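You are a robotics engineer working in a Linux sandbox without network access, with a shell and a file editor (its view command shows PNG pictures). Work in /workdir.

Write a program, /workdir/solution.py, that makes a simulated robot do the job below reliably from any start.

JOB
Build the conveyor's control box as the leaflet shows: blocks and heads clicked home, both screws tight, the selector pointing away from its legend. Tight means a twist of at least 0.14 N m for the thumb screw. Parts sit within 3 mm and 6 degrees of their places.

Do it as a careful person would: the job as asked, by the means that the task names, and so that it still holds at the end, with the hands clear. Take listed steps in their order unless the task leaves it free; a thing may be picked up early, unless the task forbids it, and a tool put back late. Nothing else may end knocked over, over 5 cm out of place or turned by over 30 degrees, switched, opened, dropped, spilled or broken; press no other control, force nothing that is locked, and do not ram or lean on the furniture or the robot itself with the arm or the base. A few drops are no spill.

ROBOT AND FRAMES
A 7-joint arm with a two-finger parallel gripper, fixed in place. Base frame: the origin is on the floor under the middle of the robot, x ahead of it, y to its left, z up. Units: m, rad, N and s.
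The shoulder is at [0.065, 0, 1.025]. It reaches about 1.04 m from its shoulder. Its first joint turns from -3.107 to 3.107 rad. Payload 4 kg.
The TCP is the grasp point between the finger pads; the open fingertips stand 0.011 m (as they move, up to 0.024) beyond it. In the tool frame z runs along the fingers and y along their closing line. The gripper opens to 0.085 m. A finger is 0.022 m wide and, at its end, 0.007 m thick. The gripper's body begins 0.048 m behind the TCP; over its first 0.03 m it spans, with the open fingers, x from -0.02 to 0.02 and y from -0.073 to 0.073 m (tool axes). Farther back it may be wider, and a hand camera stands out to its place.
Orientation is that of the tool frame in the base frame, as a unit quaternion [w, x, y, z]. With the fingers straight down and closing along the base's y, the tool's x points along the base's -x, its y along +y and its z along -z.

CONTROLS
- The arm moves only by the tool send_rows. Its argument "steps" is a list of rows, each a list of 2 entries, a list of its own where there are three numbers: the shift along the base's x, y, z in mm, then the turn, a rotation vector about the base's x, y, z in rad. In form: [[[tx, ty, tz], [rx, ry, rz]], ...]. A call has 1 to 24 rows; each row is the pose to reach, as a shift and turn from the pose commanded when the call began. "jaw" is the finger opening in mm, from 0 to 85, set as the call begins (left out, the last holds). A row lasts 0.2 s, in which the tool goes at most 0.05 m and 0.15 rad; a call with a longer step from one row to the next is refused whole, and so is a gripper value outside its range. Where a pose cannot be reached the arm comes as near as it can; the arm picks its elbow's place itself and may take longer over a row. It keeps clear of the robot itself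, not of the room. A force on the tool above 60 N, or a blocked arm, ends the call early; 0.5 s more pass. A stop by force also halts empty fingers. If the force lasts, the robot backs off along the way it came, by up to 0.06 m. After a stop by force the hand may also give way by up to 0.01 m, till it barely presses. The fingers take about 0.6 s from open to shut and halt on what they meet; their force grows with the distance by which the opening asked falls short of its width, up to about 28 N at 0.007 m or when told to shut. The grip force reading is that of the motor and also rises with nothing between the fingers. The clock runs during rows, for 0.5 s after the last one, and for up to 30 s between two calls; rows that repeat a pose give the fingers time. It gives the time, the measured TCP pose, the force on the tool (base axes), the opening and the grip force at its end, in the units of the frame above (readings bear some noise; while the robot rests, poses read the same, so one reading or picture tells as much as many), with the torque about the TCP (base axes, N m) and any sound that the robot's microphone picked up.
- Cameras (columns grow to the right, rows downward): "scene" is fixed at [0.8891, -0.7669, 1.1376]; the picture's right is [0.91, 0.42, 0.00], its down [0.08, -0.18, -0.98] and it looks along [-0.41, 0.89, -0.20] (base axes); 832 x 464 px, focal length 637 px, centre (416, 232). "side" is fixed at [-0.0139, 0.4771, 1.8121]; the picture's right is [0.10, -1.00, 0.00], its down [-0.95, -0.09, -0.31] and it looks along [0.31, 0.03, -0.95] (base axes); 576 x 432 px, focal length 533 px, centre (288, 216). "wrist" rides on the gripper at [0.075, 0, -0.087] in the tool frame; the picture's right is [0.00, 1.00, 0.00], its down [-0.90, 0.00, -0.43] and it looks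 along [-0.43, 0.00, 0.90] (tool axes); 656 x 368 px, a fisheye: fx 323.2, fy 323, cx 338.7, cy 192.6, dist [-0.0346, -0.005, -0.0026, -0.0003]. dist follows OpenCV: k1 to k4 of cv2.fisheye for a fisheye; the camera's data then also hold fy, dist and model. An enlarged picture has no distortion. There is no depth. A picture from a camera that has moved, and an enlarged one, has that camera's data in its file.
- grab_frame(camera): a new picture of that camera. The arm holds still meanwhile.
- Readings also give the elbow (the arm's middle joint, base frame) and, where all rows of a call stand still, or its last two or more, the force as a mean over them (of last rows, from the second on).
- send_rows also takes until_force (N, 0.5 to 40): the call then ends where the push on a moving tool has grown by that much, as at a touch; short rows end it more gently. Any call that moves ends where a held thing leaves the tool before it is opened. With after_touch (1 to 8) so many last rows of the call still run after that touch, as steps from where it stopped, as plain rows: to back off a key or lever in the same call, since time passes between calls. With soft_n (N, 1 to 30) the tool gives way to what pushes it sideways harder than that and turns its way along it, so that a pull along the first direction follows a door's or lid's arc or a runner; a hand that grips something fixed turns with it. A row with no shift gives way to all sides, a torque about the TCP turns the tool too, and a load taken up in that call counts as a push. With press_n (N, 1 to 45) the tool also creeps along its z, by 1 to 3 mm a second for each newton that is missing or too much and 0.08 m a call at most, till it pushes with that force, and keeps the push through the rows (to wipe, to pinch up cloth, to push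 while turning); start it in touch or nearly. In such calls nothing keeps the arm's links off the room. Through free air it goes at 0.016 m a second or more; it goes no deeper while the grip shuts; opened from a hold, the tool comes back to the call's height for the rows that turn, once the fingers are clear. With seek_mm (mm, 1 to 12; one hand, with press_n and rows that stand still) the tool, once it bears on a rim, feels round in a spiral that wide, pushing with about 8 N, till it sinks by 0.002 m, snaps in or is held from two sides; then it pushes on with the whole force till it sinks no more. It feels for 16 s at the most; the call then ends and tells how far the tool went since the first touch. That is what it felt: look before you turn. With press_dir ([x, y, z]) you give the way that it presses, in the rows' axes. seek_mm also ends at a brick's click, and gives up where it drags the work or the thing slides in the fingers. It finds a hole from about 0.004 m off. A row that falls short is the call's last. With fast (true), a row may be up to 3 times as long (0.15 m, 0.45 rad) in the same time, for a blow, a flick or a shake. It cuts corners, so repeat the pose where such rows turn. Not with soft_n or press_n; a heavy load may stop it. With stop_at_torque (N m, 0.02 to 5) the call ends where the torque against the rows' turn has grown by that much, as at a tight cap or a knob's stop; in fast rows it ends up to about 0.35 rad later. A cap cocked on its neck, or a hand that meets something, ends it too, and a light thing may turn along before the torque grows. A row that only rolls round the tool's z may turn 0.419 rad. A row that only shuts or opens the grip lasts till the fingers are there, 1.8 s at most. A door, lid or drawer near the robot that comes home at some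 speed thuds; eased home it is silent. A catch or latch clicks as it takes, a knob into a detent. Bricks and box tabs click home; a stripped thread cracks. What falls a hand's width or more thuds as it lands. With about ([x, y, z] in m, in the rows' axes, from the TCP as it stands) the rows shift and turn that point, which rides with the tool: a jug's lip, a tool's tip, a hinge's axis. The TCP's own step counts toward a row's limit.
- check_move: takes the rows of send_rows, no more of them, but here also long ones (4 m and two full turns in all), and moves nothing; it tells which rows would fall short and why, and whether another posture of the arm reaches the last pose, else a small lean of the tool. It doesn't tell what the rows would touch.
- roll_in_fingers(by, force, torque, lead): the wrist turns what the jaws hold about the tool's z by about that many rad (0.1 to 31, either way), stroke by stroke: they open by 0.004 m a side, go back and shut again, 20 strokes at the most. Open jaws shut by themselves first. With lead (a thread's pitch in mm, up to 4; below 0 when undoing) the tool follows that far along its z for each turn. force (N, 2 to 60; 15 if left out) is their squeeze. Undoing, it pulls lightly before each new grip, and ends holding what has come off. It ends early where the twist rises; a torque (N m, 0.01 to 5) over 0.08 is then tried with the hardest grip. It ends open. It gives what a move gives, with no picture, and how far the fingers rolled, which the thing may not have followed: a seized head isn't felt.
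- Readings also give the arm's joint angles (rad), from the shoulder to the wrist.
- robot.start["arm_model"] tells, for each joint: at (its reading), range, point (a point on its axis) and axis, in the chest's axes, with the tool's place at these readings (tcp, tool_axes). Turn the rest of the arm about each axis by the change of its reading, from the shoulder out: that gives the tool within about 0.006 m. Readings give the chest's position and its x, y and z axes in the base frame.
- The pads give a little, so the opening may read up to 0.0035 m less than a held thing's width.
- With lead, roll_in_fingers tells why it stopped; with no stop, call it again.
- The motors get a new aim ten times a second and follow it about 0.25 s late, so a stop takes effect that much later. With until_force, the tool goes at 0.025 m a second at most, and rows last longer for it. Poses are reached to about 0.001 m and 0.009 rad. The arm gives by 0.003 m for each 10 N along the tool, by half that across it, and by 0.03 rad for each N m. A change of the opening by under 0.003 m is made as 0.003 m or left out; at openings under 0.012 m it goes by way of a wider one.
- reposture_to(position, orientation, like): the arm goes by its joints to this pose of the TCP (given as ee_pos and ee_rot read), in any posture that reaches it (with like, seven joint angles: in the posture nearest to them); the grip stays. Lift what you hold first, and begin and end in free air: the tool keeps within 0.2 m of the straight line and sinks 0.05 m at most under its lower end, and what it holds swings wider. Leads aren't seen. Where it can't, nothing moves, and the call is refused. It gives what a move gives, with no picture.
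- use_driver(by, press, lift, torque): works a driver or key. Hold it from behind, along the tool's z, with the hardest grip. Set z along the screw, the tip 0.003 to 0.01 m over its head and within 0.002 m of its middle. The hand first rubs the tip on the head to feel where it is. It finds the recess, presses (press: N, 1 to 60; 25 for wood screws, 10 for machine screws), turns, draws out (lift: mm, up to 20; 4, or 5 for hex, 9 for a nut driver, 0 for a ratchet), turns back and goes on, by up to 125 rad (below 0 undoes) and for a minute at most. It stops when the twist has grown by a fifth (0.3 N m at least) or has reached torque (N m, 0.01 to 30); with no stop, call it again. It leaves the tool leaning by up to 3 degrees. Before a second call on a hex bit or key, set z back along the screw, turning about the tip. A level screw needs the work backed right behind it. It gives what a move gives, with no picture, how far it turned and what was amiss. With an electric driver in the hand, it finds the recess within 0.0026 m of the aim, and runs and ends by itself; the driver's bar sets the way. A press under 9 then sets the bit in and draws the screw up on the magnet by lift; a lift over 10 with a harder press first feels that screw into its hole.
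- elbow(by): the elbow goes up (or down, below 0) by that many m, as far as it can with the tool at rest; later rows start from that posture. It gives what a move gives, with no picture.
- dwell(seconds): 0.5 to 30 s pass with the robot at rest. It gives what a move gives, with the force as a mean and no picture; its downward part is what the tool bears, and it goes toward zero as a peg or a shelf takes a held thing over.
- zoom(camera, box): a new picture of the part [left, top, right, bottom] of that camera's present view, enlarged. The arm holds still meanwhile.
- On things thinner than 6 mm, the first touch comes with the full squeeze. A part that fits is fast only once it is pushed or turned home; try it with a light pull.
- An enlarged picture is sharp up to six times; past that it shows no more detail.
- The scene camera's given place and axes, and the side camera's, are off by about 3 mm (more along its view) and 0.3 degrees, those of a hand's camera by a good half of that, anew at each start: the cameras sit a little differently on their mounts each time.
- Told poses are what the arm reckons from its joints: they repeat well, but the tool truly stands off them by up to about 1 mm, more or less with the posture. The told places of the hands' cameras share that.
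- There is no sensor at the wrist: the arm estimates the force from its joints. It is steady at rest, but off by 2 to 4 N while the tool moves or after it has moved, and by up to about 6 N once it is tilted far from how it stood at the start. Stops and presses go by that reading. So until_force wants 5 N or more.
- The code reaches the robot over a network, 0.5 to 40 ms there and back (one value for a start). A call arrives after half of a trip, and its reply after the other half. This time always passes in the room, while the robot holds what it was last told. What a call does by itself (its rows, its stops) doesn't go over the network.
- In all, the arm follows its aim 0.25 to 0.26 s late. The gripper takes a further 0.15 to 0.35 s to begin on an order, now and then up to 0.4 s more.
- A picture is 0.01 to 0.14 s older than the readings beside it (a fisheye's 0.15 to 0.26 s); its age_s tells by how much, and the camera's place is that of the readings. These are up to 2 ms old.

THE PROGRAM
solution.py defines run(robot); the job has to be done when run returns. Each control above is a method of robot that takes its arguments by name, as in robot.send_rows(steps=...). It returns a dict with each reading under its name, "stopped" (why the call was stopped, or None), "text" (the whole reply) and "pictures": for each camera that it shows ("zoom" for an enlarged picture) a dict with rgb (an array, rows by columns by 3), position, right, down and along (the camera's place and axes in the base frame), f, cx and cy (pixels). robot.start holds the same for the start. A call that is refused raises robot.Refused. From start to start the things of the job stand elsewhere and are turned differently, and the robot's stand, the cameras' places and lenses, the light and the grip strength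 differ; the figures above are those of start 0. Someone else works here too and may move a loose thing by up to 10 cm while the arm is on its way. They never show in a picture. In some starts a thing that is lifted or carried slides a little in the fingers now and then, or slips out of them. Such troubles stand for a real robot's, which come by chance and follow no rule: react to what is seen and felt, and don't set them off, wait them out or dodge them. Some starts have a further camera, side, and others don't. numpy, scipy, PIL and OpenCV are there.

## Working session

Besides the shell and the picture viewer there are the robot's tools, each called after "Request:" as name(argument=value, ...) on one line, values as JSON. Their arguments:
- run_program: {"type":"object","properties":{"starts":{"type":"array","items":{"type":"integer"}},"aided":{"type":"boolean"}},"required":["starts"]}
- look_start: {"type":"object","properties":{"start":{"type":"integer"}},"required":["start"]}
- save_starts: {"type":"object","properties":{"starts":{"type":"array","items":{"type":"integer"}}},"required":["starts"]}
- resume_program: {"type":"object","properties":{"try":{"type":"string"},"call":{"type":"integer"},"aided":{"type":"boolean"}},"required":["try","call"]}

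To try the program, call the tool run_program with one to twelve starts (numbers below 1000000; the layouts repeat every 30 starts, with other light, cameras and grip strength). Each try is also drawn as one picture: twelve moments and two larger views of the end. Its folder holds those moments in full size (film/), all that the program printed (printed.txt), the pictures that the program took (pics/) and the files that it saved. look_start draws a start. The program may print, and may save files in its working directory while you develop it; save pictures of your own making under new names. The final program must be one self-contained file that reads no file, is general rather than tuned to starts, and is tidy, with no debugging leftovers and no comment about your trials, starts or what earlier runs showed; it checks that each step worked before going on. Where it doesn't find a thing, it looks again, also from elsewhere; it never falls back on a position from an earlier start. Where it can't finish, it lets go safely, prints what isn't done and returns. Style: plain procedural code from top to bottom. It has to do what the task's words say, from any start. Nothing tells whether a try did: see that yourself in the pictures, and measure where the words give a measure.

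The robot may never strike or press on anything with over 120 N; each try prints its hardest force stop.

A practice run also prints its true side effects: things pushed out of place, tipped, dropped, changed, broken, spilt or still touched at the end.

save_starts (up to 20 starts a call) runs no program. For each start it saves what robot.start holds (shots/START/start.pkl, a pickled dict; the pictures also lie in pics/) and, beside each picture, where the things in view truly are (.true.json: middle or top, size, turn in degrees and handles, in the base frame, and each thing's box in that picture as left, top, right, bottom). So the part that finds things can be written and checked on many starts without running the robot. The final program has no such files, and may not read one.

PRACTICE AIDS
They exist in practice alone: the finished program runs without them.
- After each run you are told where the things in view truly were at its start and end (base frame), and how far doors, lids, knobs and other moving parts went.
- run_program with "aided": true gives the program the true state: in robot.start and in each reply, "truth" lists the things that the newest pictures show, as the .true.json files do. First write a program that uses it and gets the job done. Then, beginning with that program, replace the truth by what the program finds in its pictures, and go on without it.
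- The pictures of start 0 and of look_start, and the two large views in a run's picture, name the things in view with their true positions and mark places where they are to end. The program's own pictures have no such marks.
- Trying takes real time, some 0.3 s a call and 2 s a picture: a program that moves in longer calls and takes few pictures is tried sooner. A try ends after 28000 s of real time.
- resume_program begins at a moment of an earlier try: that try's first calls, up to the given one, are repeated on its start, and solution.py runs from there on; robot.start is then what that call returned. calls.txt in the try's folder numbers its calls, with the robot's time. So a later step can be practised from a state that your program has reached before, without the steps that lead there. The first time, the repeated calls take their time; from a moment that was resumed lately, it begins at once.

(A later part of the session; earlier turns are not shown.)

```bash
cd /workdir; cat src/50_look.py
```

```text
# ---------------------------------------------------------------- looking

SURE, GOOD, FAIR = 0.72, 0.6, 0.33  # Shares of a shape's edges that a fit has to find.
UPRIGHT = np.array([0.03, 0.03, 0.002, 0.001, 0.001, 1])


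def survey_poses(vary):
    """Two rows of poses that look down on the whole table, shifted at random by up to so much."""
    table, half = state['table']
    poses, shifts = [], sorted(np.arange(-0.4, 0.4, 0.01), key=abs)
    for depth, count, side in ((0.03, 5, 1), (0.33, 6, -1)):
        for y in np.linspace(-side, side, count) * (half[1] - 0.13):
            eye = carry(table, DICE.uniform(-vary, vary, 3) + (depth - half[0], y, 0.4))
            eyes = [eye + outward(eye) * shift for shift in shifts]
            poses += islice(filter(reachable, (aimed(e, e - Z, table[:3, 0]) for e in eyes)), 1)
    return min(poses, poses[::-1], key=lambda order: apart(order[0], tool())[0])


def flipped(T):
    return T @ pose(turn(Z * np.pi))


def outlined(thing, views):
    """A large thing's pose, fitted to its edges in the survey's pictures."""
    kind, middle = thing['kind'], middle_of(thing)
    give = UPRIGHT * (1, 1, 5 if kind == 'leaflet' else 1, 1, 1, 1)
    reaches = np.array([0.06, 0.02]) * SHAPES[kind]['radius']
    guesses = [turned_about(thing['T'], turn(Z * yaw), middle) for yaw in (-0.08, 0, 0.08)]
    return best_fit(fit(kind, T, views, give, reach) for T, reach in product(guesses, reaches))[0]


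def survey(*known):
    """Looks over the whole table and lists anew all that lies on it, but for the known things."""
    views, first = [], not state['things']
    poses = survey_poses(0 if first else 0.05)
    if first:
        rise(poses[0][2, 3] - state['z'])
        reposture(poses[0])
    for T in poses:
        travel(T, 0.085)
        views.append(glance())
    if first:
        state['table'] = find_table(views)
    keep('survey', views)  #dev
    kinds = [kind for kind in SHAPES
             if state['left'].get(kind, 1) and all(thing['kind'] != kind for thing in known)]
    things = recognise(views, list(known), kinds)
    for thing in things:
        better = sum(other['kind'] == thing['kind'] and other['score'] > thing['score']
                     for other in things)
        thing['doubtful'] = thing['score'] < 300 and better >= state['left'].get(thing['kind'], 1)
        if is_large(thing['kind']):
            thing['T'] = outlined(thing, views)
    note('survey', [(t['kind'], desc(t['T']), int(t['score'])) for t in things])  #dev
    base = state['base']
    for thing in things:
        if thing['kind'] == 'base':
            turned = base and thing['T'][:3, 0] @ base['T'][:3, 0] < 0
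            base.update(thing, T=flipped(thing['T']) if turned else thing['T'])
    if not base:
        raise Mishap('the base is not to be seen')
    state['things'] = [base] + [thing for thing in things if thing['kind'] != 'base']


def viewpoints(thing, reach, rolls):
    """Tool poses that look at a thing from that far: cost, direction to the camera and pose."""
    model, target = SHAPES[thing['kind']], middle_of(thing)
    cloud, screens = cloud_of(state['things']), screens_of(things_but(thing), target)
    marks = carry(thing['T'], model['points'][::len(model['points']) // 30])
    for tilt in (0.3, 0.55, 0.8):
        for heading in bearing(target) + np.arange(8) * np.pi / 4:
            way = turn(Z * heading) @ turn(Y * tilt) @ Z
            eye = target + reach * way
            lost = sum(hidden(solids, T, eye, marks, -MM).mean() for solids, T in screens)
            for roll in rolls:
                T = aimed(eye, target, turn(Z * (bearing(target) + roll)) @ -Y)
                if (reachable(T, 0.715) and abs(roll_of(T)) < 2.5
                        and passes(T, 0.085, cloud, state['z'] + 0.03)):
                    yield (tilt + 4 * lost + 0.7 * length(lean_of(T))
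                           + 0.15 * abs(roll_of(T) - roll_of(tool()))), way, T


def stereo(thing, reach=None, rolls=(-1.4, 0, 1.4), field=0.036):
    """Two enlarged pictures of a thing, and of a field around it, from different sides."""
    model = SHAPES[thing['kind']]
    reach = reach or (0.27 if is_large(thing['kind']) else 0.2)
    options = [(cost + state['vary'] * DICE.uniform(), way, T)
               for cost, way, T in viewpoints(thing, reach, rolls)]
    options = sorted(options, key=lambda option: option[0])[:40]
    pairs = [(a[0] + b[0] + 6 * max(0, 0.58 - angle_between(a[1], b[1]))
              + 0.2 * abs(roll_of(a[2]) - roll_of(b[2])), a[2], b[2])
             for i, a in enumerate(options) for b in options[:i]]
    views = []
    for T in sorted(min(pairs, key=lambda pair: pair[0])[1:] if pairs else [],
                    key=lambda T: length((T - tool())[:3, 3])):
        travel(T, 0.085)
        views.append(close_up(np.vstack([carry(thing['T'], model['corners']),
                                         middle_of(thing) + CUBE * (field, field, 0)])))
    return views


def is_level(T):
    return angle_between(T[:3, 2], Z) < 0.01


def levelled(kind, T):
    middle = carry(T, SHAPES[kind]['middle'])
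    return turned_about(T, turn(swing(T[:3, 2], Z)), middle)


def brightness(views, points):
    return np.mean([sample(view['rgb'], project(view, points[None])).mean() for view in views])


def colour_score(kind, T, charts):
    return scores(kind, T[None, :3, :3], T[None, :3, 3], charts)[0]


def colours_at(view, points, screens):
    """The colours of those of some points that a view shows, the hand and the screens allowing."""
    pixels = project(view, points)
    shown = in_picture(view, pixels)
    for solids, place in [(hand_solids(view['gap']), view['tool'])] + screens:
        shown &= ~hidden(solids, place, view['camera'][:3, 3], points, MM)
    return sample(cv2.blur(view['rgb'], (3, 3)), pixels[None])[0, shown] + 8.0


def gland_score(T, views):
    """How much the pictures show the cover's dark gland where this pose has it."""
    points = carry(T, np.array(list(product(range(113, 130, 2), (-4, 0, 4), [28]))) * MM)
    screens = [(SHAPES['cover']['solids'][1:], T)]
    colours = np.vstack([colours_at(view, points, screens) for view in views])
    red, green, _ = (colours / (state['mat colour'] + 8)).T
    return np.where(red > 1.19 * green, np.clip(6.8 - 10 * green, -1, 1), -1).sum()


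def legend_score(T, views, screens):
    """How much the pictures show a plate's lettering where this pose has it."""
    points = carry(T, MM * np.array([(x, y, 3.8) for y in (-24, -22.5, -21)
                                     for x in range(-15, 16)]))
    lines = [np.log(colours_at(view, points, screens).mean(1)) for view in views
             if unit(view['camera'][:3, 3] - T[:3, 3]) @ T[:3, 2] > 0.3]
    return sum((np.abs(np.diff(line)) - 0.1).sum() for line in lines)


def overturned(kind, T):
    """A block or a plate with its top and bottom exchanged."""
    return T @ pose(turn(Y * np.pi), Z * 2 * SHAPES[kind]['solids'][0]['middle'])


def refined(guess, views, charts, screens):
    """A guess fitted to the pictures' edges; a thing that is nearly upright is taken as that."""
    kind = guess['kind']
    T, share = fit(kind, guess['T'], views, FREE * (1, 1, 1, 0.1, 0.1, 1), 3 * MM, screens)
    if kind == 'terminal block':
        note('   ends', [int(colour_score(kind, one, charts)) for one in (T, overturned(kind, T))])  #dev
        if colour_score(kind, overturned(kind, T), charts) > colour_score(kind, T, charts) + 15:
            T, share = fit(kind, overturned(kind, T), views, FREE / 30, MM, screens)
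    tilt = angle_between(T[:3, 2], Z)
    if tilt < 0.15:
        starts = [(T, MM)] + [(guess['T'], 3 * MM)] * int(is_level(guess['T']) and tilt > 0.015)
        level, level_share = best_fit(
            fit(kind, levelled(kind, start), views, UPRIGHT, reach, screens)
            for start, reach in starts)
        if level_share > share - 0.03 * (tilt < (0.015 if is_large(kind) else 0.09)):
            T, share = level, level_share
    if kind == 'selector head':
        line = np.outer(np.linspace(5, 13, 9), Y * MM) + Z * 41.7 * MM
        if brightness(views, carry(flipped(T), line)) > brightness(views, carry(T, line)):
            T, share = fit(kind, flipped(T), views, FREE / 30, MM, screens)
    if kind.endswith('plate'):
        if legend_score(overturned(kind, T), views, screens) > legend_score(T, views, screens) + 3:
            T = overturned(kind, T)
        for solids, place in screens:
            cloud = carry(inverse(place) @ T, SHAPES[kind]['cloud'])
            share *= (distance(solids, cloud) > -1.5 * MM).mean()
    elif not is_large(kind):
        middle = carry(T, [SHAPES[kind]['middle']])
        share *= all(distance(solids, carry(inverse(place), middle)) > 0 for solids, place in screens)
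    return dict(guess, T=T, share=share, doubtful=False)


def variants(thing):
    """Poses that a thing's rough pose may be mistaken for."""
    kind, T, middle = thing['kind'], thing['T'], middle_of(thing)
    if is_large(kind):
        return ([T @ pose(p=X * shift * MM) for shift in (0, -5, 5, -11, 11)]
                + [T @ pose(turn(Z * yaw)) for yaw in (-0.06, 0.06)])
    if kind in ('green block', 'red block', 'lamp block') and T[2, 2] < 0.7:
        return [T, overturned(kind, T)]
    axis, angles = T[:3, 2], [0]
    if kind.endswith('plate'):
        angles = np.arange(4) * np.pi / 2
    elif kind == 'selector head':
        angles = np.arange(6) * np.pi / 6
    elif kind == 'screw' and abs(T[2, 2]) < 0.3:
        axis, angles, middle = Z, np.arange(16) * np.pi / 8, carry(T, Z * 0.02)
    return [turned_about(T, turn(axis * angle), middle) for angle in angles]


def best_variant(guess, views, charts, screens):
    return max((refined(dict(guess, T=T), views, charts, screens) for T in variants(guess)),
               key=lambda result: result['share'])


def likeliest(kind, chart, pixel, charts):
    """The best few rough poses for a patch; a plate may also lean steeply on something."""
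    leanings = [side * axis for side in (-1.1, 1.1) for axis in (X, Y) if kind.endswith('plate')]
    guesses = search(kind, chart, pixel, charts, True, leanings)
    return sorted(guesses, key=lambda guess: -guess['score'])[:6 if kind == 'screw' else 4]


def guesses_at(spot, charts):
    """Rough poses of all the small parts that could make the patch nearest to a spot."""
    def remoteness(patch):
        (area, _, pixel, _), chart = patch
        return length(project(chart, spot) - pixel) / chart['focal'][0] - np.sqrt(area) / 200
    patches, guesses = [(blob, chart) for chart in charts for blob in blobs(chart)], []
    if patches:
        (_, colour, pixel, _), chart = min(patches, key=remoteness)
        for kind, model in SHAPES.items():
            if colour in model['colours'] and not is_large(kind) and state['left'][kind]:
                guesses += likeliest(kind, chart, pixel, charts)
    return guesses


def second_guesses(thing, views):
    """Rough poses of a thing that has fallen on another, where their colours may run together."""
    kind, charts = thing['kind'], [chart_of(view) for view in views]
    for other, chart in product(things_but(thing), charts):
        for solid in SHAPES[other['kind']]['solids']:
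            if solid['half'].min() > MM:
                mask = silhouette(chart, [solid], other['T'], 0.5 * MM)
                chart['labels'][mask & (chart['labels'] == solid['colour'])] = KNOWN
    return [guess for chart in charts
            for guess in likeliest(kind, chart, project(chart, middle_of(thing)), charts)]


def identify(thing, views):
    """What the pictures show at a thing's place: the thing itself, refined, or a better guess."""
    kind, spot, others = thing['kind'], middle_of(thing), things_but(thing)
    screens = screens_of(large_ones(others), spot)
    charts = [chart_of(view) for view in views]

    def judged(guess):
        result = best_variant(guess, views, charts, screens)
        score = colour_score(result['kind'], result['T'], charts)
        return dict(result, score=score, share=result['share'] * (score > 100 or is_large(kind)))
    results = [judged(thing)]
    note('identify', kind, desc(results[0]['T']), round(results[0]['share'], 2))  #dev
    if results[0]['share'] < SURE and not is_large(kind):
        rest = [chart_of(view) for view in views]
        for other in others:
            explain(rest, other['kind'], other['T'])
        results += map(judged, guesses_at(spot, rest))
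    if kind != 'base' and max(result['share'] for result in results) < GOOD:
        results += map(judged, second_guesses(thing, views))
    most = max(1, max(result['score'] for result in results))
    best = max(results, key=lambda result: result['share'] ** 2 * (most + result['score']))
    if len(results) > 1: note('   searched', len(results), best['kind'], desc(best['T']), round(float(best['share']), 2), int(best['score']))  #dev
    if kind == 'cover':
        turned = flipped(best['T'])
        if gland_score(turned, views) > gland_score(best['T'], views) + 8:
            best['T'] = turned
    return best


def inspect(thing):
    """Looks closely at a thing and brings its entry up to date; returns the pictures."""
    for _ in range(3):
        views, before = stereo(thing), middle_of(thing)
        keep('inspect', (views, thing, things_but(thing)))  #dev
        result = identify(thing, views) if views else dict(share=0)
        if result['share'] < FAIR:
            break
        thing.update(result)
        if length(middle_of(thing) - before) < 0.02:
            return views
    if thing is not state['base']:
        state['things'] = things_but(thing)
    raise Mishap(f"the {thing['kind']} is not where it was")


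def locate_base():
    """Looks at the base where it was, and for it if it is no longer there."""
    try:
        inspect(state['base'])
    except Mishap:
        survey()
        inspect(state['base'])


def contrast_chart(view):
    """A chart that shows only what is much lighter or darker than the box around it."""
    chart, base = chart_of(view), state['base']
    labels = chart['labels']
    light = cv2.resize(cv2.cvtColor(view['rgb'], cv2.COLOR_RGB2GRAY), labels.shape[::-1],
                       interpolation=cv2.INTER_AREA)
    odd = np.abs(np.log((light + 8.0) / (cv2.medianBlur(light, 99) + 8.0))) > 0.22
    plain = ~odd & (labels < GREEN) & silhouette(chart, SHAPES['base']['solids'], base['T'], MM)
    labels[plain] = MAT
    return chart


def look_on_box(kind, seat):
    """Lists a grey part that has fallen on the box, where its colour does not give it away."""
    base, best = state['base'], dict(share=0.45)
    screens = [(SHAPES['base']['solids'], base['T'])]
    for x in (-0.09, 0, 0.09):
        views = stereo(dict(kind=kind, T=base['T'] @ pose(p=(x, 0, seat[2]))), 0.23, field=0.06)
        keep('box', (views, kind, seat, base, things_but(base)))  #dev
        charts = [contrast_chart(view) for view in views]
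        patches = [(blob, chart) for chart in charts for blob in blobs(chart) if blob[1] == GREY]
        patches.sort(key=lambda patch: -patch[0][0])
        guesses = [dict(kind=kind, T=base['T'] @ pose(p=seat))]
        for (_, _, pixel, _), chart in patches[:4]:
            guesses += likeliest(kind, chart, pixel, charts)[:2]
        results = [best_variant(guess, views, charts, screens) for guess in guesses]
        best = max(results + [best], key=lambda result: result['share'])
        note('on the box', x, 'T' in best and desc(best['T']), round(best['share'], 2))  #dev
    if 'T' in best:
        state['things'].append(dict(best, score=np.inf))


def calibrate():
    """Measures the table's height and the camera's seat on the hand, by looking at the base."""
    base = state['base']
    views = [view for roll, reach in ((-2.1, 0.3), (-0.7, 0.19), (0.7, 0.3), (2.1, 0.19))
             for view in stereo(base, reach, [roll])]
    keep('calibrate', (views, base))  #dev
    fits = [fit('base', T, views, UPRIGHT * (1, 1, 5, 1, 1, 1), 5 * MM) for T in variants(base)[:3]]
    T, charts = levelled('base', best_fit(fits)[0]), [chart_of(view) for view in views]
    note('facing', [int(colour_score('base', one, charts)) for one in (T, flipped(T))])  #dev
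    T = max(T, flipped(T), key=lambda facing: colour_score('base', facing, charts))
    for shifts, reach in (((-4, 0, 4), 3 * MM), ((0,), MM)):
        T, error = fit_mount(T, views, shifts, reach)
    share = fit('base', T, views, UPRIGHT, 0.5 * MM)[1]
    note('calibrated', desc(T), round(share, 2), error[:3, 3] * 1000, turn_of(error[:3, :3]) * 1000)  #dev
    if share < 0.5:
        raise Mishap('the base is not where it was')
    for thing in things_but(base):
        thing['T'] = shifted(thing['T'], Z * (T[2, 3] - state['z']))
    base['T'] = T
    state.update(mount_error=error, z=T[2, 3], calibrated=True)
```

```bash
cd /workdir; cat src/70_work.py
```

```text
# ---------------------------------------------------------------- picking and setting down

def set_jaw(opening):
    call('send_rows', steps=[STILL] * 2, jaw=min(opening / MM, 85))


def holding():
    held = state['held']
    return held and -4.5 * MM < gap() - held['width'] < 3 * MM + held.get('slack', 0)


def check_grip():
    if not holding():
        raise Mishap(f"the {state['held']['kind']} is not in the fingers")


def look_again(thing, views):
    """A thing's pose after a last look from where the hand stands; it must not have been moved."""
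    kind, middle = thing['kind'], middle_of(thing)
    screens = screens_of(large_ones(things_but(thing)), middle)
    view = close_up(middle + CUBE * 0.8 * SHAPES[kind]['radius'])
    T, share = fit(kind, thing['T'], [view], LYING * (1, 1, 0.2, 0.2, 0.2, 1), 1.5 * MM, screens)
    note('before grip', (T - thing['T'])[:3, 3] * 1000, round(share, 2))  #dev
    most = 2.5 * MM * (1 + state['vary']), 0.1
    if share < 0.45 * thing['share'] or (apart(T, thing['T']) > most).any():
        raise Mishap(f'the {kind} has been moved')
    give = UPRIGHT if is_level(T) else FREE / 20
    return fit(kind, thing['T'], views + [view], give, MM, screens)[0]


def feel_down(kind, T, width):
    """Lets the fingertips down beside a thin plate till they touch what it lies on."""
    G = tool()
    set_jaw(width + 0.007)
    depths = np.arange(1, 4 if is_propped(kind, T) else 9) * MM
    follow([shifted(G, -Z * depth) for depth in depths], 1, until_force=5)
    reply = state['reading']  #dev
    note('table touch', (hand_bottom(tool(), gap()) - np.array([T[2, 3], state['z']])) * 1000, reply['ft_force'], bool(reply['stopped']), len(depths))  #dev


def reach_in(G):
    """Brings the open fingers, along their own length, round what they are to grip."""
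    settle(G @ pose(p=-Z * 0.03), MM)
    move(paced(straight(tool(), G), 0.01), until_force=10)
    settle(G)


def grip(thing, way, views):
    """Shuts the fingers on a thing with the planned grasp."""
    kind = thing['kind']
    travel(thing['T'] @ inverse(way['H']) @ pose(p=-Z * APPROACH), way['opening'])
    T = look_again(thing, views)
    G = T @ inverse(way['H'])  #dev
    reach_in(T @ inverse(way['H']))
    if kind.endswith('plate'):
        feel_down(kind, T, way['width'] + way.get('slack', 0))
    set_jaw(0)
    H = inverse(tool()) @ T
    at = carry(H, way['at'])
    H = shifted(turned_about(H, turn(swing(H[:3, :3] @ way['line'], Y)), at), -Y * at[1])
    state['held'] = dict(way, kind=kind, H=H, clear=True)
    if kind != 'base':
        state['things'] = things_but(thing)
    note('gripped', round(gap() * 1000, 1), state['reading']['grasp_force'], state['reading']['ft_force'], (tool() - G)[:3, 3] * 1000)  #dev
    check_grip()


def go_up(height):
    move(paced(straight(tool(), drawn_in(shifted(tool(), Z * height), 0.726)), 0.01))


def held_view(*points):
    """An enlarged picture of the held part and of some further points."""
    held = state['held']
    check_grip()
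    corners = carry(tool() @ held['H'], SHAPES[held['kind']]['corners'] * 1.3)
    view = close_up(np.vstack((corners,) + points))
    keep('held', (view, held, state['base']))  #dev
    return view


def measure_held(view):
    """Sees how the held part sits in the fingers. One picture tells little about depth, so the
    part counts as slid along the fingers only where that fits clearly better."""
    held, hand = state['held'], view['tool']
    kind, T = held['kind'], hand @ held['H']
    down = unit(hand[:3, :3].T @ -Z * (1, 0, 1))
    axes = hand[:3, :3] @ np.stack([np.cross(Y, down), Y, down], 1)
    pivot = carry(hand, Z * (tip_depth(held['width']) - 0.006))
    spin = 0.3 if kind == 'selector head' else 0.01

    def best_from(shifts, tips, give, reach):
        return best_fit(
            fit(kind, shifted(turned_about(T, turn(axes[:, 1] * tip), pivot), axes @ shift * MM),
                [view], np.r_[give, 0.01, 0.3, spin], reach, axes=axes)
            for shift, tip in product(shifts, np.array(tips) * MM / SHAPES[kind]['radius']))
    seen, share = best_from(product((-1.3, 0, 1.3), (-0.8, 0.8), [0]), [0],
                            (2 * MM, MM, (0.1 if 'block' in kind else 0.5) * MM), MM)
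    first = share  #dev
    if share < SURE:
        slid, slid_share = best_from(product([0], (-0.7, 0.7), range(-3, 13, 3)), (-4, 0, 4),
                                     ((0.15 if 'block' in kind else 1) * MM, MM, 0.01), 1.5 * MM)
        if slid_share > share + max(0.04, 0.15 - 25 * apart(slid, T)[0]):
            seen, share = slid, slid_share
    H = inverse(hand) @ seen  #dev
    state['last'] = np.r_[(carry(H, SHAPES[kind]['middle']) - carry(held['H'], SHAPES[kind]['middle'])) * 1000, np.degrees(turn_of(H[:3, :3] @ held['H'][:3, :3].T)), share, first]  #dev
    note('in hand', state['last'][:3].round(1), state['last'][3:6].round(1), round(share, 2), round(first, 2))  #dev
    if share > FAIR:
        held['H'] = inverse(hand) @ seen


def measure_base(view):
    """Brings the base's pose up to date from one picture."""
    base, held = state['base'], state['held']
    screens = [(SHAPES[held['kind']]['solids'], view['tool'] @ held['H'])] if held else []
    give = np.array([0.5 * MM, 0.5 * MM, 0.02 * MM, 0.0001, 0.0001, 0.007])
    fits = [fit('base', base['T'], [view], give, reach * MM, screens) for reach in (1.2, 4)]
    if best_fit(fits)[1] < 0.55:
        shifts = np.array(list(product((-2, 0, 2), (-3, -1.5, 0, 1.5, 3), [0]))) * MM
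        fits += [fit('base', base['T'] @ pose(p=shift), [view], give, 1.2 * MM, screens)
                 for shift in shifts]
    T, share = best_fit(fits)
    note('base', (inverse(base['T']) @ T)[:2, 3] * 1000, np.degrees(turn_of(T[:3, :3] @ base['T'][:3, :3].T))[2].round(2), round(share, 2), len(fits))  #dev
    if share < 0.38:
        raise Mishap('the base has been moved')
    base['T'] = T


def let_go():
    """Takes the load off, opens the fingers and draws them back; returns the thing let go."""
    load = call('send_rows', steps=[STILL] * 2)['ft_force'][2]
    if load > 4:
        follow([shifted(tool(), Z * (min(load, 30) - 2) * 0.33 * MM)], 1)
    thing = dict(kind=state['held']['kind'], T=tool() @ state['held']['H'], score=np.inf)
    set_jaw(gap() + 0.008)
    state['held'] = None
    follow(paced(straight(tool(), drawn_in(tool() @ pose(p=-Z * APPROACH), 0.726)), 0.012), 1)
    return thing


def fallen(thing):
    """A thing that was let go, where it is likely to have come to rest."""
    kind, T = thing['kind'], thing['T']
    if angle_between(T[:3, 2], Z) < 0.6:
        T = levelled(kind, T)
    below = cloud_of(large_ones(state['things']))
    while bottom_of(kind, T) > state['z'] + MM and thing_room(kind, T, below) > 0:
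        T = shifted(T, -Z * MM)
    return dict(thing, T=shifted(T, Z * max(0, state['z'] - bottom_of(kind, T))))


def lower(goal, start):
    """Goes down to a pose from a height above it, and a little farther, till something touches;
    returns how far above the pose that is."""
    settle(shifted(goal, Z * start))
    follow([shifted(goal, Z * height) for height in np.arange(start - 2 * MM, -5 * MM, -2 * MM)],
           until_force=6)
    note('touch', (tool() - goal)[:3, 3] * 1000, state['reading']['ft_force'])  #dev
    check_grip()
    return tool()[2, 3] - goal[2, 3]


def set_down(place):
    """Sets the held part on the table."""
    held = state['held']
    travel(shifted(place @ inverse(held['H']), Z * 0.02))
    measure_held(held_view())
    G = place @ inverse(held['H'])
    G = shifted(G, Z * max(0, state['z'] - hand_bottom(G, held['width'])))
    lower(G, 6 * MM)
    state['things'].append(fallen(let_go()))


def put_aside():
    """Sets the held part down wherever there is room for it."""
    held, cloud = state['held'], cloud_of(state['things'])
    kind, T = held['kind'], tool() @ held['H']
    way = next(ways_by_table(kind, T, cloud, [held], 0.03), None)
    set_down(way['place'] if way else laid(kind, T[:3, :3], free_spots(kind, T, cloud)[0]))


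def pulled(T, x, shift):
    """Where the base ends when its point at x is pulled: sideways it turns about a point beyond
    its middle."""
    lever = x + 0.084 ** 2 / x
    along, across = T[:3, :2].T @ shift
    turned = turned_about(T, turn(Z * across / lever), carry(T, X * (x - lever)))
    return shifted(turned, T[:3, 0] * along)


def bring_base_near():
    """Slides the base nearer, end by end, till the hand can stand upright over both posts."""
    base, posts = state['base'], np.outer(POSTS, X) * MM
    for _ in range(5):
        if span_of(carry(base['T'], posts)).max() < 0.7:
            return
        views, cloud = inspect(base), cloud_of(things_but(base))
        T, whole = base['T'], cloud_of(state['things'])
        end = max(posts, key=lambda post: span_of(carry(T, post)))
        pull = outward(carry(T, end)) * (0.692 - span_of(carry(T, end)))
        options = [option for option in grasp_options('base', T) if option['at'] @ end > 0]
        for option, yaw in product(options, (0, -0.3, 0.3, -0.6, 0.6)):
            goal = pulled(T, option['at'][0], turn(Z * yaw) @ pull / np.cos(yaw))
            if (can_take(option, T, whole) and thing_room('base', goal, cloud) > 0
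                    and can_put(option, goal, cloud, 0)):
                break
        else:
            break
        grip(base, option, views)
        drag = straight(tool(), goal @ inverse(state['held']['H']))
        move(paced(drag, 0.004, 0.03), until_force=30)
        base['T'] = levelled('base', let_go()['T'])
        locate_base()
    raise Mishap('the base is out of reach')


# ---------------------------------------------------------------- mounting

HOVER = 0.012
PITCH = 0.8 * MM
SCREW_TRAVEL = 5 * MM


def entry_of(kind):
    """How far above its seat a part first meets the box."""
    return dict(block=5, cover=50, screw=8, plate=4.3, head=13)[kind.split()[-1]] * MM


def snaps_home(kind):
    return kind.endswith(('block', 'head'))


def aim(seat):
    """Holds the part over its seat and measures both. Returns the tool pose that seats it, or
    None if the pictures disagree or the part has slid so that the hand no longer fits there."""
    held, base = state['held'], state['base']
    height = Z * (entry_of(held['kind']) + HOVER)
    if held['kind'] == 'cover':
        aside = base['T'][:3, 1] * -np.sign(base['T'][:3, 1] @ outward(base['T'][:3, 3])) * 0.08
        travel(drawn_in(shifted(base['T'] @ seat @ inverse(held['H']), height + aside)))
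        measure_base(close_up(carry(base['T'], SHAPES['base']['corners'])))
    for _ in range(3):
        over = shifted(base['T'] @ seat @ inverse(held['H']), height)
        travel(over)
        view = held_view(carry(base['T'] @ seat, CUBE * (0.055, 0.05, 0)))
        measure_held(view)
        if held['kind'] != 'cover':
            measure_base(view)
        goal = base['T'] @ seat @ inverse(held['H'])
        if (apart(shifted(goal, height), over) < (3 * MM, 0.04)).all():
            return goal
        release = shifted(base['T'] @ seat, Z * 4 * MM * (not snaps_home(held['kind'])))
        if not can_put(held, release, cloud_of(state['things']), 0.02):
            break
    return None


def press(force, **options):
    """Pushes down. The arm bends outward under a load, so a hard push is aimed a little inward."""
    check_grip()
    way = unit(-Z - outward(tool()[:3, 3]) * 0.15 * (force > 10 and not options))
    call('send_rows', steps=[STILL] * 8, press_dir=way.tolist(), press_n=force, **options)


def push_home(goal):
    """Lowers the held part on its seat and presses it; returns whether it seems to be home."""
    kind, snaps = state['held']['kind'], state['snaps']

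    def height():
        return tool()[2, 3] - goal[2, 3]

    def home():
        note('pressed', '{}', (tool() - goal)[:3, 3] * 1000, state['reading']['ft_force'], state['snaps'] - snaps) if pressed[0] else None  #dev
        pressed[0] = 1  #dev
        if snaps_home(kind):
            return state['snaps'] > snaps
        return height() < max(2.6 * MM, touch - 0.65 * entry_of(kind))
    pressed = [0]  #dev
    touch, force = lower(goal, entry_of(kind) + 3 * MM), 24 if snaps_home(kind) else 8
    if home():
        return True
    press(force)
    if home():
        return True
    if kind.endswith('head') and height() < 6.5 * MM:
        press(32)
    else:
        press(force, seek_mm=2)
    return home()


def press_again(kind, seat):
    """Grips a block in its pocket and presses it down, since it may have left its catch."""
    base, cloud = state['base'], cloud_of(state['things'])
    T = base['T'] @ pose(p=seat)
    way = next((option for option in grasp_options(kind, T) if can_take(option, T, cloud)), None)
    if not way:
        raise Mishap(f'the {kind} cannot be grasped')
    hold = pose(p=seat) @ inverse(way['H'])
    travel(base['T'] @ hold @ pose(p=-Z * APPROACH), way['opening'])
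    measure_base(close_up(carry(base['T'], seat + CUBE * (0.055, 0.05, 0))))
    reach_in(base['T'] @ hold)
    set_jaw(0)
    state['held'] = dict(way, kind='base', H=inverse(hold))
    press(24)
    note('pressed again', (tool() - base['T'] @ hold)[:3, 3] * 1000, state['reading']['ft_force'], state['snaps'])  #dev
    let_go()


def is_seated(thing, seat):
    """Whether a part that merely rests on its seat lies there."""
    T, model = shifted(inverse(state['base']['T']) @ thing['T'], -seat), SHAPES[thing['kind']]
    lifts = (carry(T, model['corners']) - model['corners'])[:, 2]
    note('seated?', desc(T), 'rise %.1f %.1f' % (lifts.min() * 1000, lifts.max() * 1000))  #dev
    return (not snaps_home(thing['kind']) and np.abs(lifts).max() < 2.2 * MM
            and np.ptp(lifts) < 2.6 * MM and length(T[:2, 3]) < 2.5 * MM
            and (not model['turns'] or angle_between(T[:3, 0], X) < 0.07))


def seen_at(kind, seat):
    """A part that should be on its seat, as one picture from where the hand stands shows it."""
    base = state['base']
    view = close_up(carry(base['T'], seat + CUBE * (0.055, 0.05, 0)))
    keep('seat', (view, kind, seat, base))  #dev
    measure_base(view)
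    play, shifts = 0.1 * MM, [(0, 0, up) for up in (0, 3, 6)]
    if kind.endswith('plate'):
        play, shifts = 2 * MM, shifts + list(product((-2.5, 2.5), (-2.5, 2.5), [2]))
    give = np.array([play, play, 0.01, 0.02, 0.02, 0.1])
    starts = [base['T'] @ pose(p=seat + np.array(shift) * MM) for shift in shifts]
    screens = [(SHAPES['base']['solids'], base['T'])]
    T, share = best_fit(fit(kind, start, [view], give, 1.5 * MM, screens) for start in starts)
    note('seen at', desc(shifted(inverse(base['T']) @ T, -seat)), round(share, 2))  #dev
    return dict(kind=kind, T=T, share=share, score=np.inf)


def mount(seat):
    """Puts the held part on its seat and lets go; returns whether it is known to be there."""
    kind = state['held']['kind']
    for _ in range(3):
        goal = aim(seat)
        if goal is None:
            break
        if push_home(goal):
            thing = let_go()
            if snaps_home(kind):
                return True
            state['things'].append(thing)
            if kind != 'cover':
                thing.update(seen_at(kind, seat[:3, 3]))
                least = GOOD if kind.endswith('plate') else FAIR
                if thing['share'] > least and is_seated(thing, seat[:3, 3]):
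                    state['things'] = things_but(thing)
                    return True
            return False
        go_up(entry_of(kind) + HOVER)
    put_aside()
    return False


def tighten(seat):
    """Turns a thumb screw down, stroke by stroke, till it takes the twist that is asked."""
    base, stroke = state['base'], 3.0
    lead = PITCH * stroke / (2 * np.pi)

    def at_head(roll):
        height = 17 * MM + tip_depth(0.018) - state['sunk']
        return tool_pose(carry(base['T'], seat) + Z * height, np.zeros(3), roll)

    def go_to_head(roll):
        travel(shifted(at_head(roll), Z * 0.035), 0.03)
        measure_base(close_up(carry(base['T'], seat + CUBE * (0.06, 0.05, 0))))
        settle(shifted(at_head(roll), Z * 0.02), MM)
        move(paced(straight(tool(), at_head(roll)), 0.01), until_force=10)
    if state['sunk'] < SCREW_TRAVEL - 1.8 * lead:
        go_to_head(stroke / 2)
        while state['sunk'] < SCREW_TRAVEL - 1.8 * lead - 0.2 * MM:
            back = stroke / 2 - roll_of(tool())
            rows = [[[0, 0, 0], [0, 0, s * back]] for s in np.linspace(0, 1, 11)]
            call('send_rows', steps=rows, jaw=30)
            settle(at_head(stroke / 2), 0.7 * MM)
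            rows = [[[0, 0, -s * lead / MM], [0, 0, -s * stroke]] for s in np.linspace(0, 1, 13)]
            call('send_rows', steps=rows, jaw=0, stop_at_torque=0.45)
            note('stroke', round(gap() * 1000, 1), (tool() - at_head(0))[:3, 3] * 1000, state['reading']['stopped'])  #dev
            if abs(gap() - 0.0185) > 3 * MM:
                raise Mishap('the screw is not in the fingers')
            state['sunk'] += lead
        set_jaw(0.03)
        go_up(0.03)
    for _ in range(6):
        go_to_head(0)
        settle(at_head(0))
        reply = call('roll_in_fingers', by=9, lead=PITCH / MM, torque=0.18, force=28)
        note('rolled', [line for line in reply['text'].splitlines() if 'rolled' in line], reply['stopped'])  #dev
        set_jaw(0.03)
        go_up(APPROACH)
        screw = seen_at('screw', seat - Z * SCREW_TRAVEL)
        proud = (inverse(base['T']) @ screw['T'])[2, 3] - seat[2] + SCREW_TRAVEL
        if 'rose to the torque' in (reply['stopped'] or '') and proud < 2.5 * MM:
            return
    raise Mishap('the screw does not get tight')
```

```bash
cd /workdir; cat src/80_run.py
```

```text
# ---------------------------------------------------------------- the job

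STEPS = ([(kind, (x, 0, 12.5)) for x, kind in POCKETS] + [('cover', (0, 0, 12.1))]
         + [('screw', (x, 0, 58)) for x in POSTS]
         + [(plate, (x, 0, 66)) for x, plate, _ in BOSSES]
         + [(head, (x, 0, 57)) for x, _, head in BOSSES])


def candidates(kind, alike):
    """The listed things of a kind, first those in the way at the box, then the surest, and if asked
    also those that look like it."""
    def suits(thing):
        return thing['kind'] == kind or alike and not (
            is_large(kind) or is_large(thing['kind']) or 'share' in thing
            or set(SHAPES[kind]['colours']).isdisjoint(SHAPES[thing['kind']]['colours']))

    def rank(thing):
        room = thing_room('base', state['base']['T'], cloud_of([thing]))
        return thing['kind'] != kind, room, -thing['score']
    return sorted(filter(suits, state['things']), key=rank)


def is_missing(kind):
    listed = [thing for thing in candidates(kind, False) if not thing.get('doubtful')]
    return len(listed) < state['left'][kind]


def find(kind, seat):
    """A part of this kind, looked at closely, and its pictures. One that is missing is looked for
    first, since it may be in the way."""
    for where in ('list', 'table', 'box', 'last'):
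        if where in ('table', 'last'):
            locate_base()
            survey(state['base'])
        elif where == 'box' and GREY in SHAPES[kind]['colours'] and not is_large(kind):
            look_on_box(kind, seat)
        for thing in candidates(kind, where != 'list'):
            if where == 'list' and is_missing(kind):
                break
            try:
                views = inspect(thing)
            except Mishap:
                note('find: not there', thing['kind'])  #dev
                continue
            if thing['kind'] == kind and (where == 'last' or not is_missing(kind)):
                return thing, views
    raise Mishap(f'no {kind} is to be seen')


def fetch_and_mount(kind, seat):
    """Brings a part to its seat, setting it down on the way if it needs another grasp."""
    bring_base_near()
    for _ in range(6):
        thing, views = find(kind, seat)
        if is_seated(thing, seat):
            state['things'] = things_but(thing)
            return
        way = plan(kind, thing['T'], seat, cloud_of(things_but(thing)))
        way = way or awkward_grasp(thing)
        note('plan', round(way['cost'], 2), 'width %.0f/%.0f' % (way['width'] * 1000, way['opening'] * 1000), 'lean', length(lean_of(thing['T'] @ inverse(way['H']))).round(2), 'roll', roll_of(thing['T'] @ inverse(way['H'])).round(2), 'place' in way and desc(way['place']))  #dev
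        grip(thing, way, views)
        go_up(0.02)
        if 'place' in way:
            set_down(way['place'])
        elif 'seat' not in way:
            put_aside()
        elif mount(way['seat']):
            return
    raise Mishap(f'the {kind} does not go on its seat')


def free_hand():
    """Sets down what the hand still holds, lists what it has lost, and takes the hand up."""
    if holding() and state['held']['kind'] != 'base':
        try:
            put_aside()
        except Mishap:
            if holding():
                follow(paced(straight(tool(), shifted(tool(), -Z * 0.2)), 0.005), until_force=6)
    if state['held']:
        thing = let_go()
        if thing['kind'] != 'base':
            state['things'].append(fallen(thing))
    if gap() < 0.027:
        set_jaw(0.03)
    rise(0.2)


def persist(step, *arguments):
    """Does a step, again after each mishap; returns whether it got done. A part that was heard
    to snap home is done with, whatever came after."""
    snaps = state['snaps']
    for attempt in range(8):
        state['vary'] = 0.5 * min(attempt, 2)
        try:
            if state['snaps'] > snaps:
                if state['held']:
                    let_go()
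                return True
            if attempt:
                free_hand()
            if attempt and state['calibrated']:
                locate_base()
            if attempt in (3, 5) and state['calibrated']:
                survey(state['base'])
            step(*arguments)
            return True
        except (Mishap, ValueError) as mishap:
            print(f'Trying again: {mishap}')
            note('MISHAP', mishap)  #dev
            if isinstance(mishap, ValueError): import traceback; note(traceback.format_exc())  #dev
    return False


def get_ready():
    if RESUME: return  #dev
    pictures = [view_of(state['robot'].start['pictures'][name]) for name in ('scene', 'wrist')]
    state['table'] = state['table'] or find_table(pictures)
    survey()
    calibrate()


def take_step(kind, seat):
    """Mounts one part and makes it one with the base; returns whether that worked."""
    checkpoint(len(state.get('mounted', [])), kind)  #dev
    pops = state['pops']
    if not persist(fetch_and_mount, kind, seat):
        return False
    if kind == 'screw':
        state['sunk'] = 0
        if not persist(tighten, seat):
            return False
        seat = seat - Z * SCREW_TRAVEL
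    add_to_base(kind, seat)
    state['left'][kind] -= 1
    if kind.endswith('block') and state['pops'] > pops:
        return all(persist(press_again, block, np.r_[x * MM, seat[1:]])
                   for x, block in POCKETS if -1 < seat[0] / MM - x < 30)
    return kind != 'cover' or persist(locate_base)


def run(robot):
    if RESUME: robot.start['pictures'] = robot.grab_frame(camera='wrist')['pictures']  #dev
    lens = view_of(robot.start['pictures']['wrist'])
    state.update(robot=robot, reading=robot.start, aim=None, snaps=0, pops=0, held=None, lens=lens,
                 z=0.74, table=None, base={}, things=[], calibrated=False, mount_error=np.eye(4),
                 left={kind: SHAPES[kind]['count'] for kind, _ in STEPS})
    state['mount'] = inverse(tool()) @ lens['told']
    steps = list(STEPS)
    if RESUME: steps = steps[resumed():]  #dev
    if persist(get_ready):
        while steps and take_step(steps[0][0], np.array(steps[0][1]) * MM):
            del steps[0]
    checkpoint(len(STEPS) - len(steps), 'end')  #dev
    state['calibrated'] = False
    persist(free_hand)
    print('Not done: ' + ', '.join(kind for kind, _ in steps) if steps else 'The box is built.')
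```

```bash
cd /workdir; cat src/00_head.py; cat src/40_arm.py; cat src/45_move.py
```

```text
"""Builds the conveyor's control box: blocks, cover, thumb screws, legend plates, heads.

The hand camera finds every thing by fitting a small solid model to its pictures. Each part is
picked, measured in the fingers, set on its place under force control and looked at again.
A pose is a 4 x 4 matrix in the base frame; units are m, rad and N, shapes are given in mm.
"""
from functools import lru_cache
from itertools import combinations, islice, product

import cv2
import numpy as np
from scipy.linalg import block_diag
from scipy.optimize import least_squares
from scipy.spatial import cKDTree
from scipy.spatial.transform import Rotation

MM = 0.001
X, Y, Z = np.eye(3)
DOWN = np.diag([-1.0, 1.0, -1.0])
SHOULDER = np.array([0.06, 0.0, 1.025])
UPPER_ARM, FOREARM, HAND_LENGTH = 0.4208, 0.3143, 0.3095

# What the program knows: the robot, its last reading, the table, the things seen, what is held.
state = {}


# ---------------------------------------------------------------- poses

def pose(R=np.eye(3), p=(0, 0, 0)):
    T = np.eye(4)
    T[:3, :3], T[:3, 3] = R, p
    return T


def turn(vector):
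    return cv2.Rodrigues(np.asarray(vector, float))[0]


def turn_of(R):
    return Rotation.from_matrix(R).as_rotvec()


def inverse(T):
    return pose(T[:3, :3].T, -T[:3, :3].T @ T[:3, 3])


def carry(T, points):
    return np.asarray(points, float) @ T[:3, :3].T + T[:3, 3]


def shifted(T, shift):
    return pose(T[:3, :3], T[:3, 3] + shift)


def turned_about(T, R, point):
    return pose(R @ T[:3, :3], R @ (T[:3, 3] - point) + point)


def length(v):
    return np.linalg.norm(v, axis=-1)


def unit(v):
    return v / np.maximum(length(v), 1e-12)[..., None]


def wrap(angle):
    return (angle + np.pi) % (2 * np.pi) - np.pi


def angle_between(a, b):
    return np.arctan2(length(np.cross(a, b)), a @ b)


def swing(a, b):
    """The rotation vector of the shortest turn from direction a to direction b."""
    axis = np.cross(a, b)
    return (unit(axis) if length(axis) > 1e-9 else X) * angle_between(a, b)


def bearing(point):
    return np.arctan2(point[1] - SHOULDER[1], point[0] - SHOULDER[0])


def span_of(point):
    return length((point - SHOULDER)[..., :2])


def outward(point):
    return unit((point - SHOULDER) * (1, 1, 0))


# ---------------------------------------------------------------- the arm

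STILL = [[0, 0, 0], [0, 0, 0]]


class Mishap(Exception):
    """A step went otherwise than planned and has to be begun again."""


def call(control, **arguments):
    """Uses one of the robot's controls and keeps its readings."""
    try:
        reply = getattr(state['robot'], control)(**arguments)
    except state['robot'].Refused as refusal:
        raise Mishap(f'{control} was refused: {refusal}')
    trace(control, arguments, reply)  #dev
    if 'ee_pos' in reply:
        state.update(reading=reply, aim=None)
    heard = ' '.join(line for line in reply['text'].splitlines() if line.startswith('heard'))
    state['snaps'] += 'snap' in heard
    state['pops'] += 'pop' in heard
    return reply


def tool():
    w, x, y, z = state['reading']['ee_rot']
    return pose(Rotation.from_quat([x, y, z, w]).as_matrix(), state['reading']['ee_pos'])


def gap():
    return state['reading']['finger_gap']


def joints():
    return state['reading']['joint angles']


def wrist_of(T):
    return T[:3, 3] - HAND_LENGTH * T[:3, 2]


def lean_of(T):
    return swing(-Z, T[:3, 2])


def roll_of(T):
    """The last joint's angle, roughly; it is zero with the camera facing away from the robot."""
    level = turn(-lean_of(T)) @ T[:3, 0]
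    return wrap(np.arctan2(level[1], level[0]) - bearing(wrist_of(T)))


def tool_pose(position, lean, roll):
    wrist = position + HAND_LENGTH * turn(lean) @ Z
    return pose(turn(lean) @ turn(Z * (bearing(wrist) + roll + np.pi)) @ DOWN, position)


def posture(T):
    """Joint angles for a tool pose with the elbow above the line from shoulder to wrist."""
    arm, heading = wrist_of(T) - SHOULDER, bearing(wrist_of(T))
    span = np.clip(length(arm), 0.2, UPPER_ARM + FOREARM - 1e-4)
    bend = np.arccos((span ** 2 - UPPER_ARM ** 2 - FOREARM ** 2) / (2 * UPPER_ARM * FOREARM))
    lift = angle_between(Z, arm) - np.arcsin(FOREARM * np.sin(bend) / span)
    local = (turn(Z * heading) @ turn(Y * (lift + bend))).T @ T[:3, :3]
    spin, nod = np.arctan2(local[1, 2], local[0, 2]), angle_between(Z, local[:, 2])
    last = (turn(Z * spin) @ turn(Y * nod)).T @ local[:, 0]
    return np.array([heading, lift, 0, bend, -spin, nod, np.arctan2(last[1], -last[0])])


def overhang(T):
    """How far the hand stands out over the table's far edge and left end, where the walls are."""
    table, half = state['table']
    beyond = carry(inverse(table) @ T, HAND_CORNERS)[:, :2].max(0) - half - 0.005
    return table[:3, :2] @ np.maximum(beyond, 0)


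def reachable(T, span=0.722):
    """Whether the arm reaches a pose with the elbow up, the wrist bent down, no joint at an end
    and the hand off the walls."""
    if not 0.27 < length(wrist_of(T) - SHOULDER) < span or span_of(wrist_of(T)) < 0.14:
        return False
    roll, (spin, nod, last) = roll_of(T), posture(T)[4:]
    return (nod < 1.97 and np.sin(nod) * np.cos(spin) > 0.15
            and max(abs(roll), abs(roll + wrap(last - roll))) < 2.95 and not overhang(T).any())


def drawn_in(T, span=0.722):
    """The pose moved level as far as it takes to come within reach and off the walls."""
    wrist = wrist_of(T)
    most = np.sqrt(max(span ** 2 - (wrist[2] - SHOULDER[2]) ** 2, 0.01))
    T = shifted(T, -outward(wrist) * max(0, span_of(wrist) - most))
    return shifted(T, -overhang(T))


def follow(path, rest=0, **options):
    """Sends poses as rows, with some rows at rest at the end; returns the last reply. The rows
    count from between the last aim and the measured pose, which takes out half of its error."""
    path = list(path) + [path[-1]] * rest
    origin = tool() if state['aim'] is None else straight(state['aim'], tool())(0.5)
    for first in range(0, len(path), 24):
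        rows = [[((T[:3, 3] - origin[:3, 3]) / MM).tolist(),
                 turn_of(T[:3, :3] @ origin[:3, :3].T).tolist()] for T in path[first:first + 24]]
        reply = call('send_rows', steps=rows, **options)
        if reply['stopped']:
            return reply
        origin = path[first:first + 24][-1]
    if (apart(origin, tool()) < (2 * MM, 0.02)).all():
        state['aim'] = origin
    return reply


def paced(curve, step=0.04, angle=0.13):
    """Poses along curve(0..1), one for each row, with a gentle start and end."""
    fine = np.linspace(0, 1, 25)
    poses = [curve(s) for s in fine]
    cost = [max(length(b[:3, 3] - a[:3, 3]) / step,
                length(turn_of(b[:3, :3] @ a[:3, :3].T)) / angle, 1e-6)
            for a, b in zip(poses, poses[1:])]
    gone = np.r_[0, np.cumsum(cost)]
    rows = np.ones(int(np.ceil(gone[-1] + (gone[-1] > 0.5))))
    rows[[0, -1]] = 0.5
    return [curve(s) for s in np.interp(np.cumsum(rows) / rows.sum() * gone[-1], gone, fine)]


def straight(a, b):
    rotation = turn_of(b[:3, :3] @ a[:3, :3].T)
    return lambda s: pose(turn(rotation * s) @ a[:3, :3], a[:3, 3] + s * (b[:3, 3] - a[:3, 3]))


def sweep(a, b):
    """A line between two poses that skirts the robot and keeps the last joint inside its range."""
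    rolls = np.array([roll_of(a), roll_of(b)])
    if abs(rolls[0]) > 2.6 and rolls[0] * joints()[6] < 0:
        rolls[0] -= 2 * np.pi * np.sign(rolls[0])
    leans = [turn(-Z * bearing(T[:3, 3])) @ lean_of(T) for T in (a, b)]
    points = np.array([a[:3, 3], b[:3, 3]])
    least = min(span_of(points).min(), 0.4)

    def curve(s):
        point, lean, roll = (one + s * (two - one) for one, two in (points, leans, rolls))
        return tool_pose(point + outward(point) * max(0, least - span_of(point)),
                         turn(Z * bearing(point)) @ lean, roll)
    return curve


def apart(a, b):
    """The distance and the angle between two poses."""
    return np.array([length(a[:3, 3] - b[:3, 3]), length(turn_of(a[:3, :3] @ b[:3, :3].T))])


def move(path, rest=1, **options):
    """Follows poses through free air."""
    reply = follow(path, rest, **options)
    if reply['stopped']:
        raise Mishap(reply['stopped'])


def settle(T, tolerance=0.45 * MM):
    """Goes the short way to a pose, and again till the readings agree with it."""
    for _ in range(4):
        if (apart(tool(), T) < (tolerance, 0.008)).all():
            break
        move(paced(straight(tool(), T), 0.02, 0.08))


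def rise(height):
    """Goes straight up, as far as the arm reaches, till the TCP is that high over the table."""
    top = drawn_in(shifted(tool(), Z * max(0, state['z'] + height - tool()[2, 3])))
    follow(paced(straight(tool(), top), 0.025), 1)


def reposture(T):
    x, y, z, w = Rotation.from_matrix(T[:3, :3]).as_quat().tolist()
    call('reposture_to', position=T[:3, 3].tolist(), orientation=[w, x, y, z],
         like=posture(T).tolist())


def aimed(eye, target, side):
    """The tool pose that has the camera at eye, the target clear of the fingers and y near side."""
    sight = unit(target - eye)
    y = unit(side - (side @ sight) * sight)
    R = np.stack([np.cross(y, sight), y, sight], 1) @ turn(Y * 0.27)
    return pose(R, eye - R @ state['mount'][:3, 3])


def hand_view(picture):
    view = view_of(picture)
    view.update(camera=view['told'] @ state['mount_error'], tool=tool(), gap=gap())
    return view


def glance():
    return hand_view(call('grab_frame', camera='wrist')['pictures']['wrist'])


def close_up(points):
    """An enlarged picture of the part of the hand camera's view that holds the points."""
    lens = dict(state['lens'], camera=tool() @ state['mount'] @ state['mount_error'])
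    pixels, size = project(lens, points), np.array(lens['rgb'].shape[1::-1])
    half = np.clip(np.ptp(pixels, axis=0).max() / 2, 60, size.min() / 2 - 1)
    middle = np.clip((pixels.min(0) + pixels.max(0)) / 2, half, size - half)
    corners = np.r_[middle - half, middle + half].astype(int).tolist()
    return hand_view(call('zoom', camera='wrist', box=corners)['pictures']['zoom'])



# ---------------------------------------------------------------- moving among the things

SPARE = 8 * MM  # The hand's body and camera keep this much more distance than its fingers.


def things_but(*skip):
    return [thing for thing in state['things'] if not any(thing is other for other in skip)]


def large_ones(things):
    return [thing for thing in things if is_large(thing['kind'])]


def cloud_of(things):
    """Points on the surfaces of some things, but for those that are likely mere reflections."""
    return np.vstack([np.zeros((0, 3))] + [carry(thing['T'], SHAPES[thing['kind']]['cloud'])
                                           for thing in things if not thing.get('doubtful')])


def screens_of(things, point):
    """The solids and poses of the things that may stand in front of a point."""
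    return [(SHAPES[thing['kind']]['solids'], thing['T']) for thing in things
            if length(middle_of(thing) - point) < SHAPES[thing['kind']]['radius'] + 0.14]


def bottom_of(kind, T):
    return carry(T, SHAPES[kind]['corners'])[:, 2].min()


def hand_bottom(T, opening):
    """The height of the hand's lowest point."""
    corners = np.vstack([solid['corners'] for solid in hand_solids(round(opening, 3))])
    return min(carry(T, corners)[:, 2].min(), carry(T, REST_CORNERS)[:, 2].min() - SPARE)


def hand_room(T, opening, cloud):
    """The distance from the hand to the nearest of some points, up to 0.03."""
    local = carry(inverse(T), cloud)
    local = local[(length(local[:, :2]) < 0.14) & (local[:, 2] < 0.055)]
    near = local[(np.abs(local[:, 0]) < 0.05) & (local[:, 2] > -0.13)]
    return min(distance(hand_solids(round(opening, 3)), near).min(initial=0.03),
               distance(HAND_REST, local[local[:, 2] < -0.04]).min(initial=1) - SPARE)


def thing_room(kind, T, cloud):
    """The distance from a thing to the nearest of some points, up to 0.03."""
    model, local = SHAPES[kind], carry(inverse(T), cloud)
    near = local[length(local - model['middle']) < model['radius'] + 0.03]
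    return distance(model['solids'], near).min(initial=0.03)


def passes(T, opening, cloud, floor):
    """Whether the hand, and what it holds, is well clear of the things and above a height."""
    held = state['held']
    if held and (bottom_of(held['kind'], T @ held['H']) < floor
                 or thing_room(held['kind'], T @ held['H'], cloud) < 0.01):
        return False
    return hand_bottom(T, opening) > floor and hand_room(T, opening, cloud) > 0.01


def go(legs, opening):
    """Follows curves at their paces, then brings the elbow back up if it has sagged."""
    path = [T for curve, step in legs for T in paced(curve, step) + [curve(1)]]
    move(path, 0, **({} if opening is None else {'jaw': opening / MM}))
    if abs(joints()[2]) > 0.6:
        note('elbow', np.array(joints()), state['reading']['elbow'])  #dev
        call('elbow', by=0.3)


def travel(goal, opening=None):
    """Goes up as far as the things on the way demand, across and down to a pose."""
    start, cloud, width = tool(), cloud_of(state['things']), max(gap(), opening or 0)
    curve, height = sweep(start, goal), state['z']
    floor = state['z'] + (0.07 if (apart(start, goal) > (0.03, 0.4)).any() else 0)

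    def lifted(s):
        T = curve(s)
        return drawn_in(shifted(T, Z * max(0, height - T[2, 3])), 0.726)

    def piece(first, last):
        return lambda s: lifted(first + s * (last - first))
    for s in np.linspace(0, 1, 2 * len(paced(curve)) + 1):
        while height < state['z'] + 0.4 and not passes(lifted(s), width, cloud, floor):
            height += 0.005
    cuts = np.linspace(0, 1, 2 + int(length(lean_of(goal) - lean_of(start)) / 0.65))
    stages = [[(piece(first, last), 0.04)] for first, last in zip(cuts, cuts[1:])]
    stages[0].insert(0, (straight(start, lifted(0)), 0.025))
    stages[-1].append((straight(lifted(1), goal), 0.025))
    for legs in stages:
        go(legs, opening)
    if (apart(tool(), goal) > (0.004, 0.04)).any() or joints()[5] < 0 or abs(joints()[4]) > 2:
        note('travel fell short', apart(tool(), goal), joints())  #dev
        rise(max(height - state['z'], 0.22))
        reposture(drawn_in(shifted(goal, Z * max(0, tool()[2, 3] - goal[2, 3]))))
        move(paced(straight(tool(), goal), 0.025))
    if (apart(tool(), goal) > (0.004, 0.04)).any():
        raise Mishap('the arm fell short of its goal')
```

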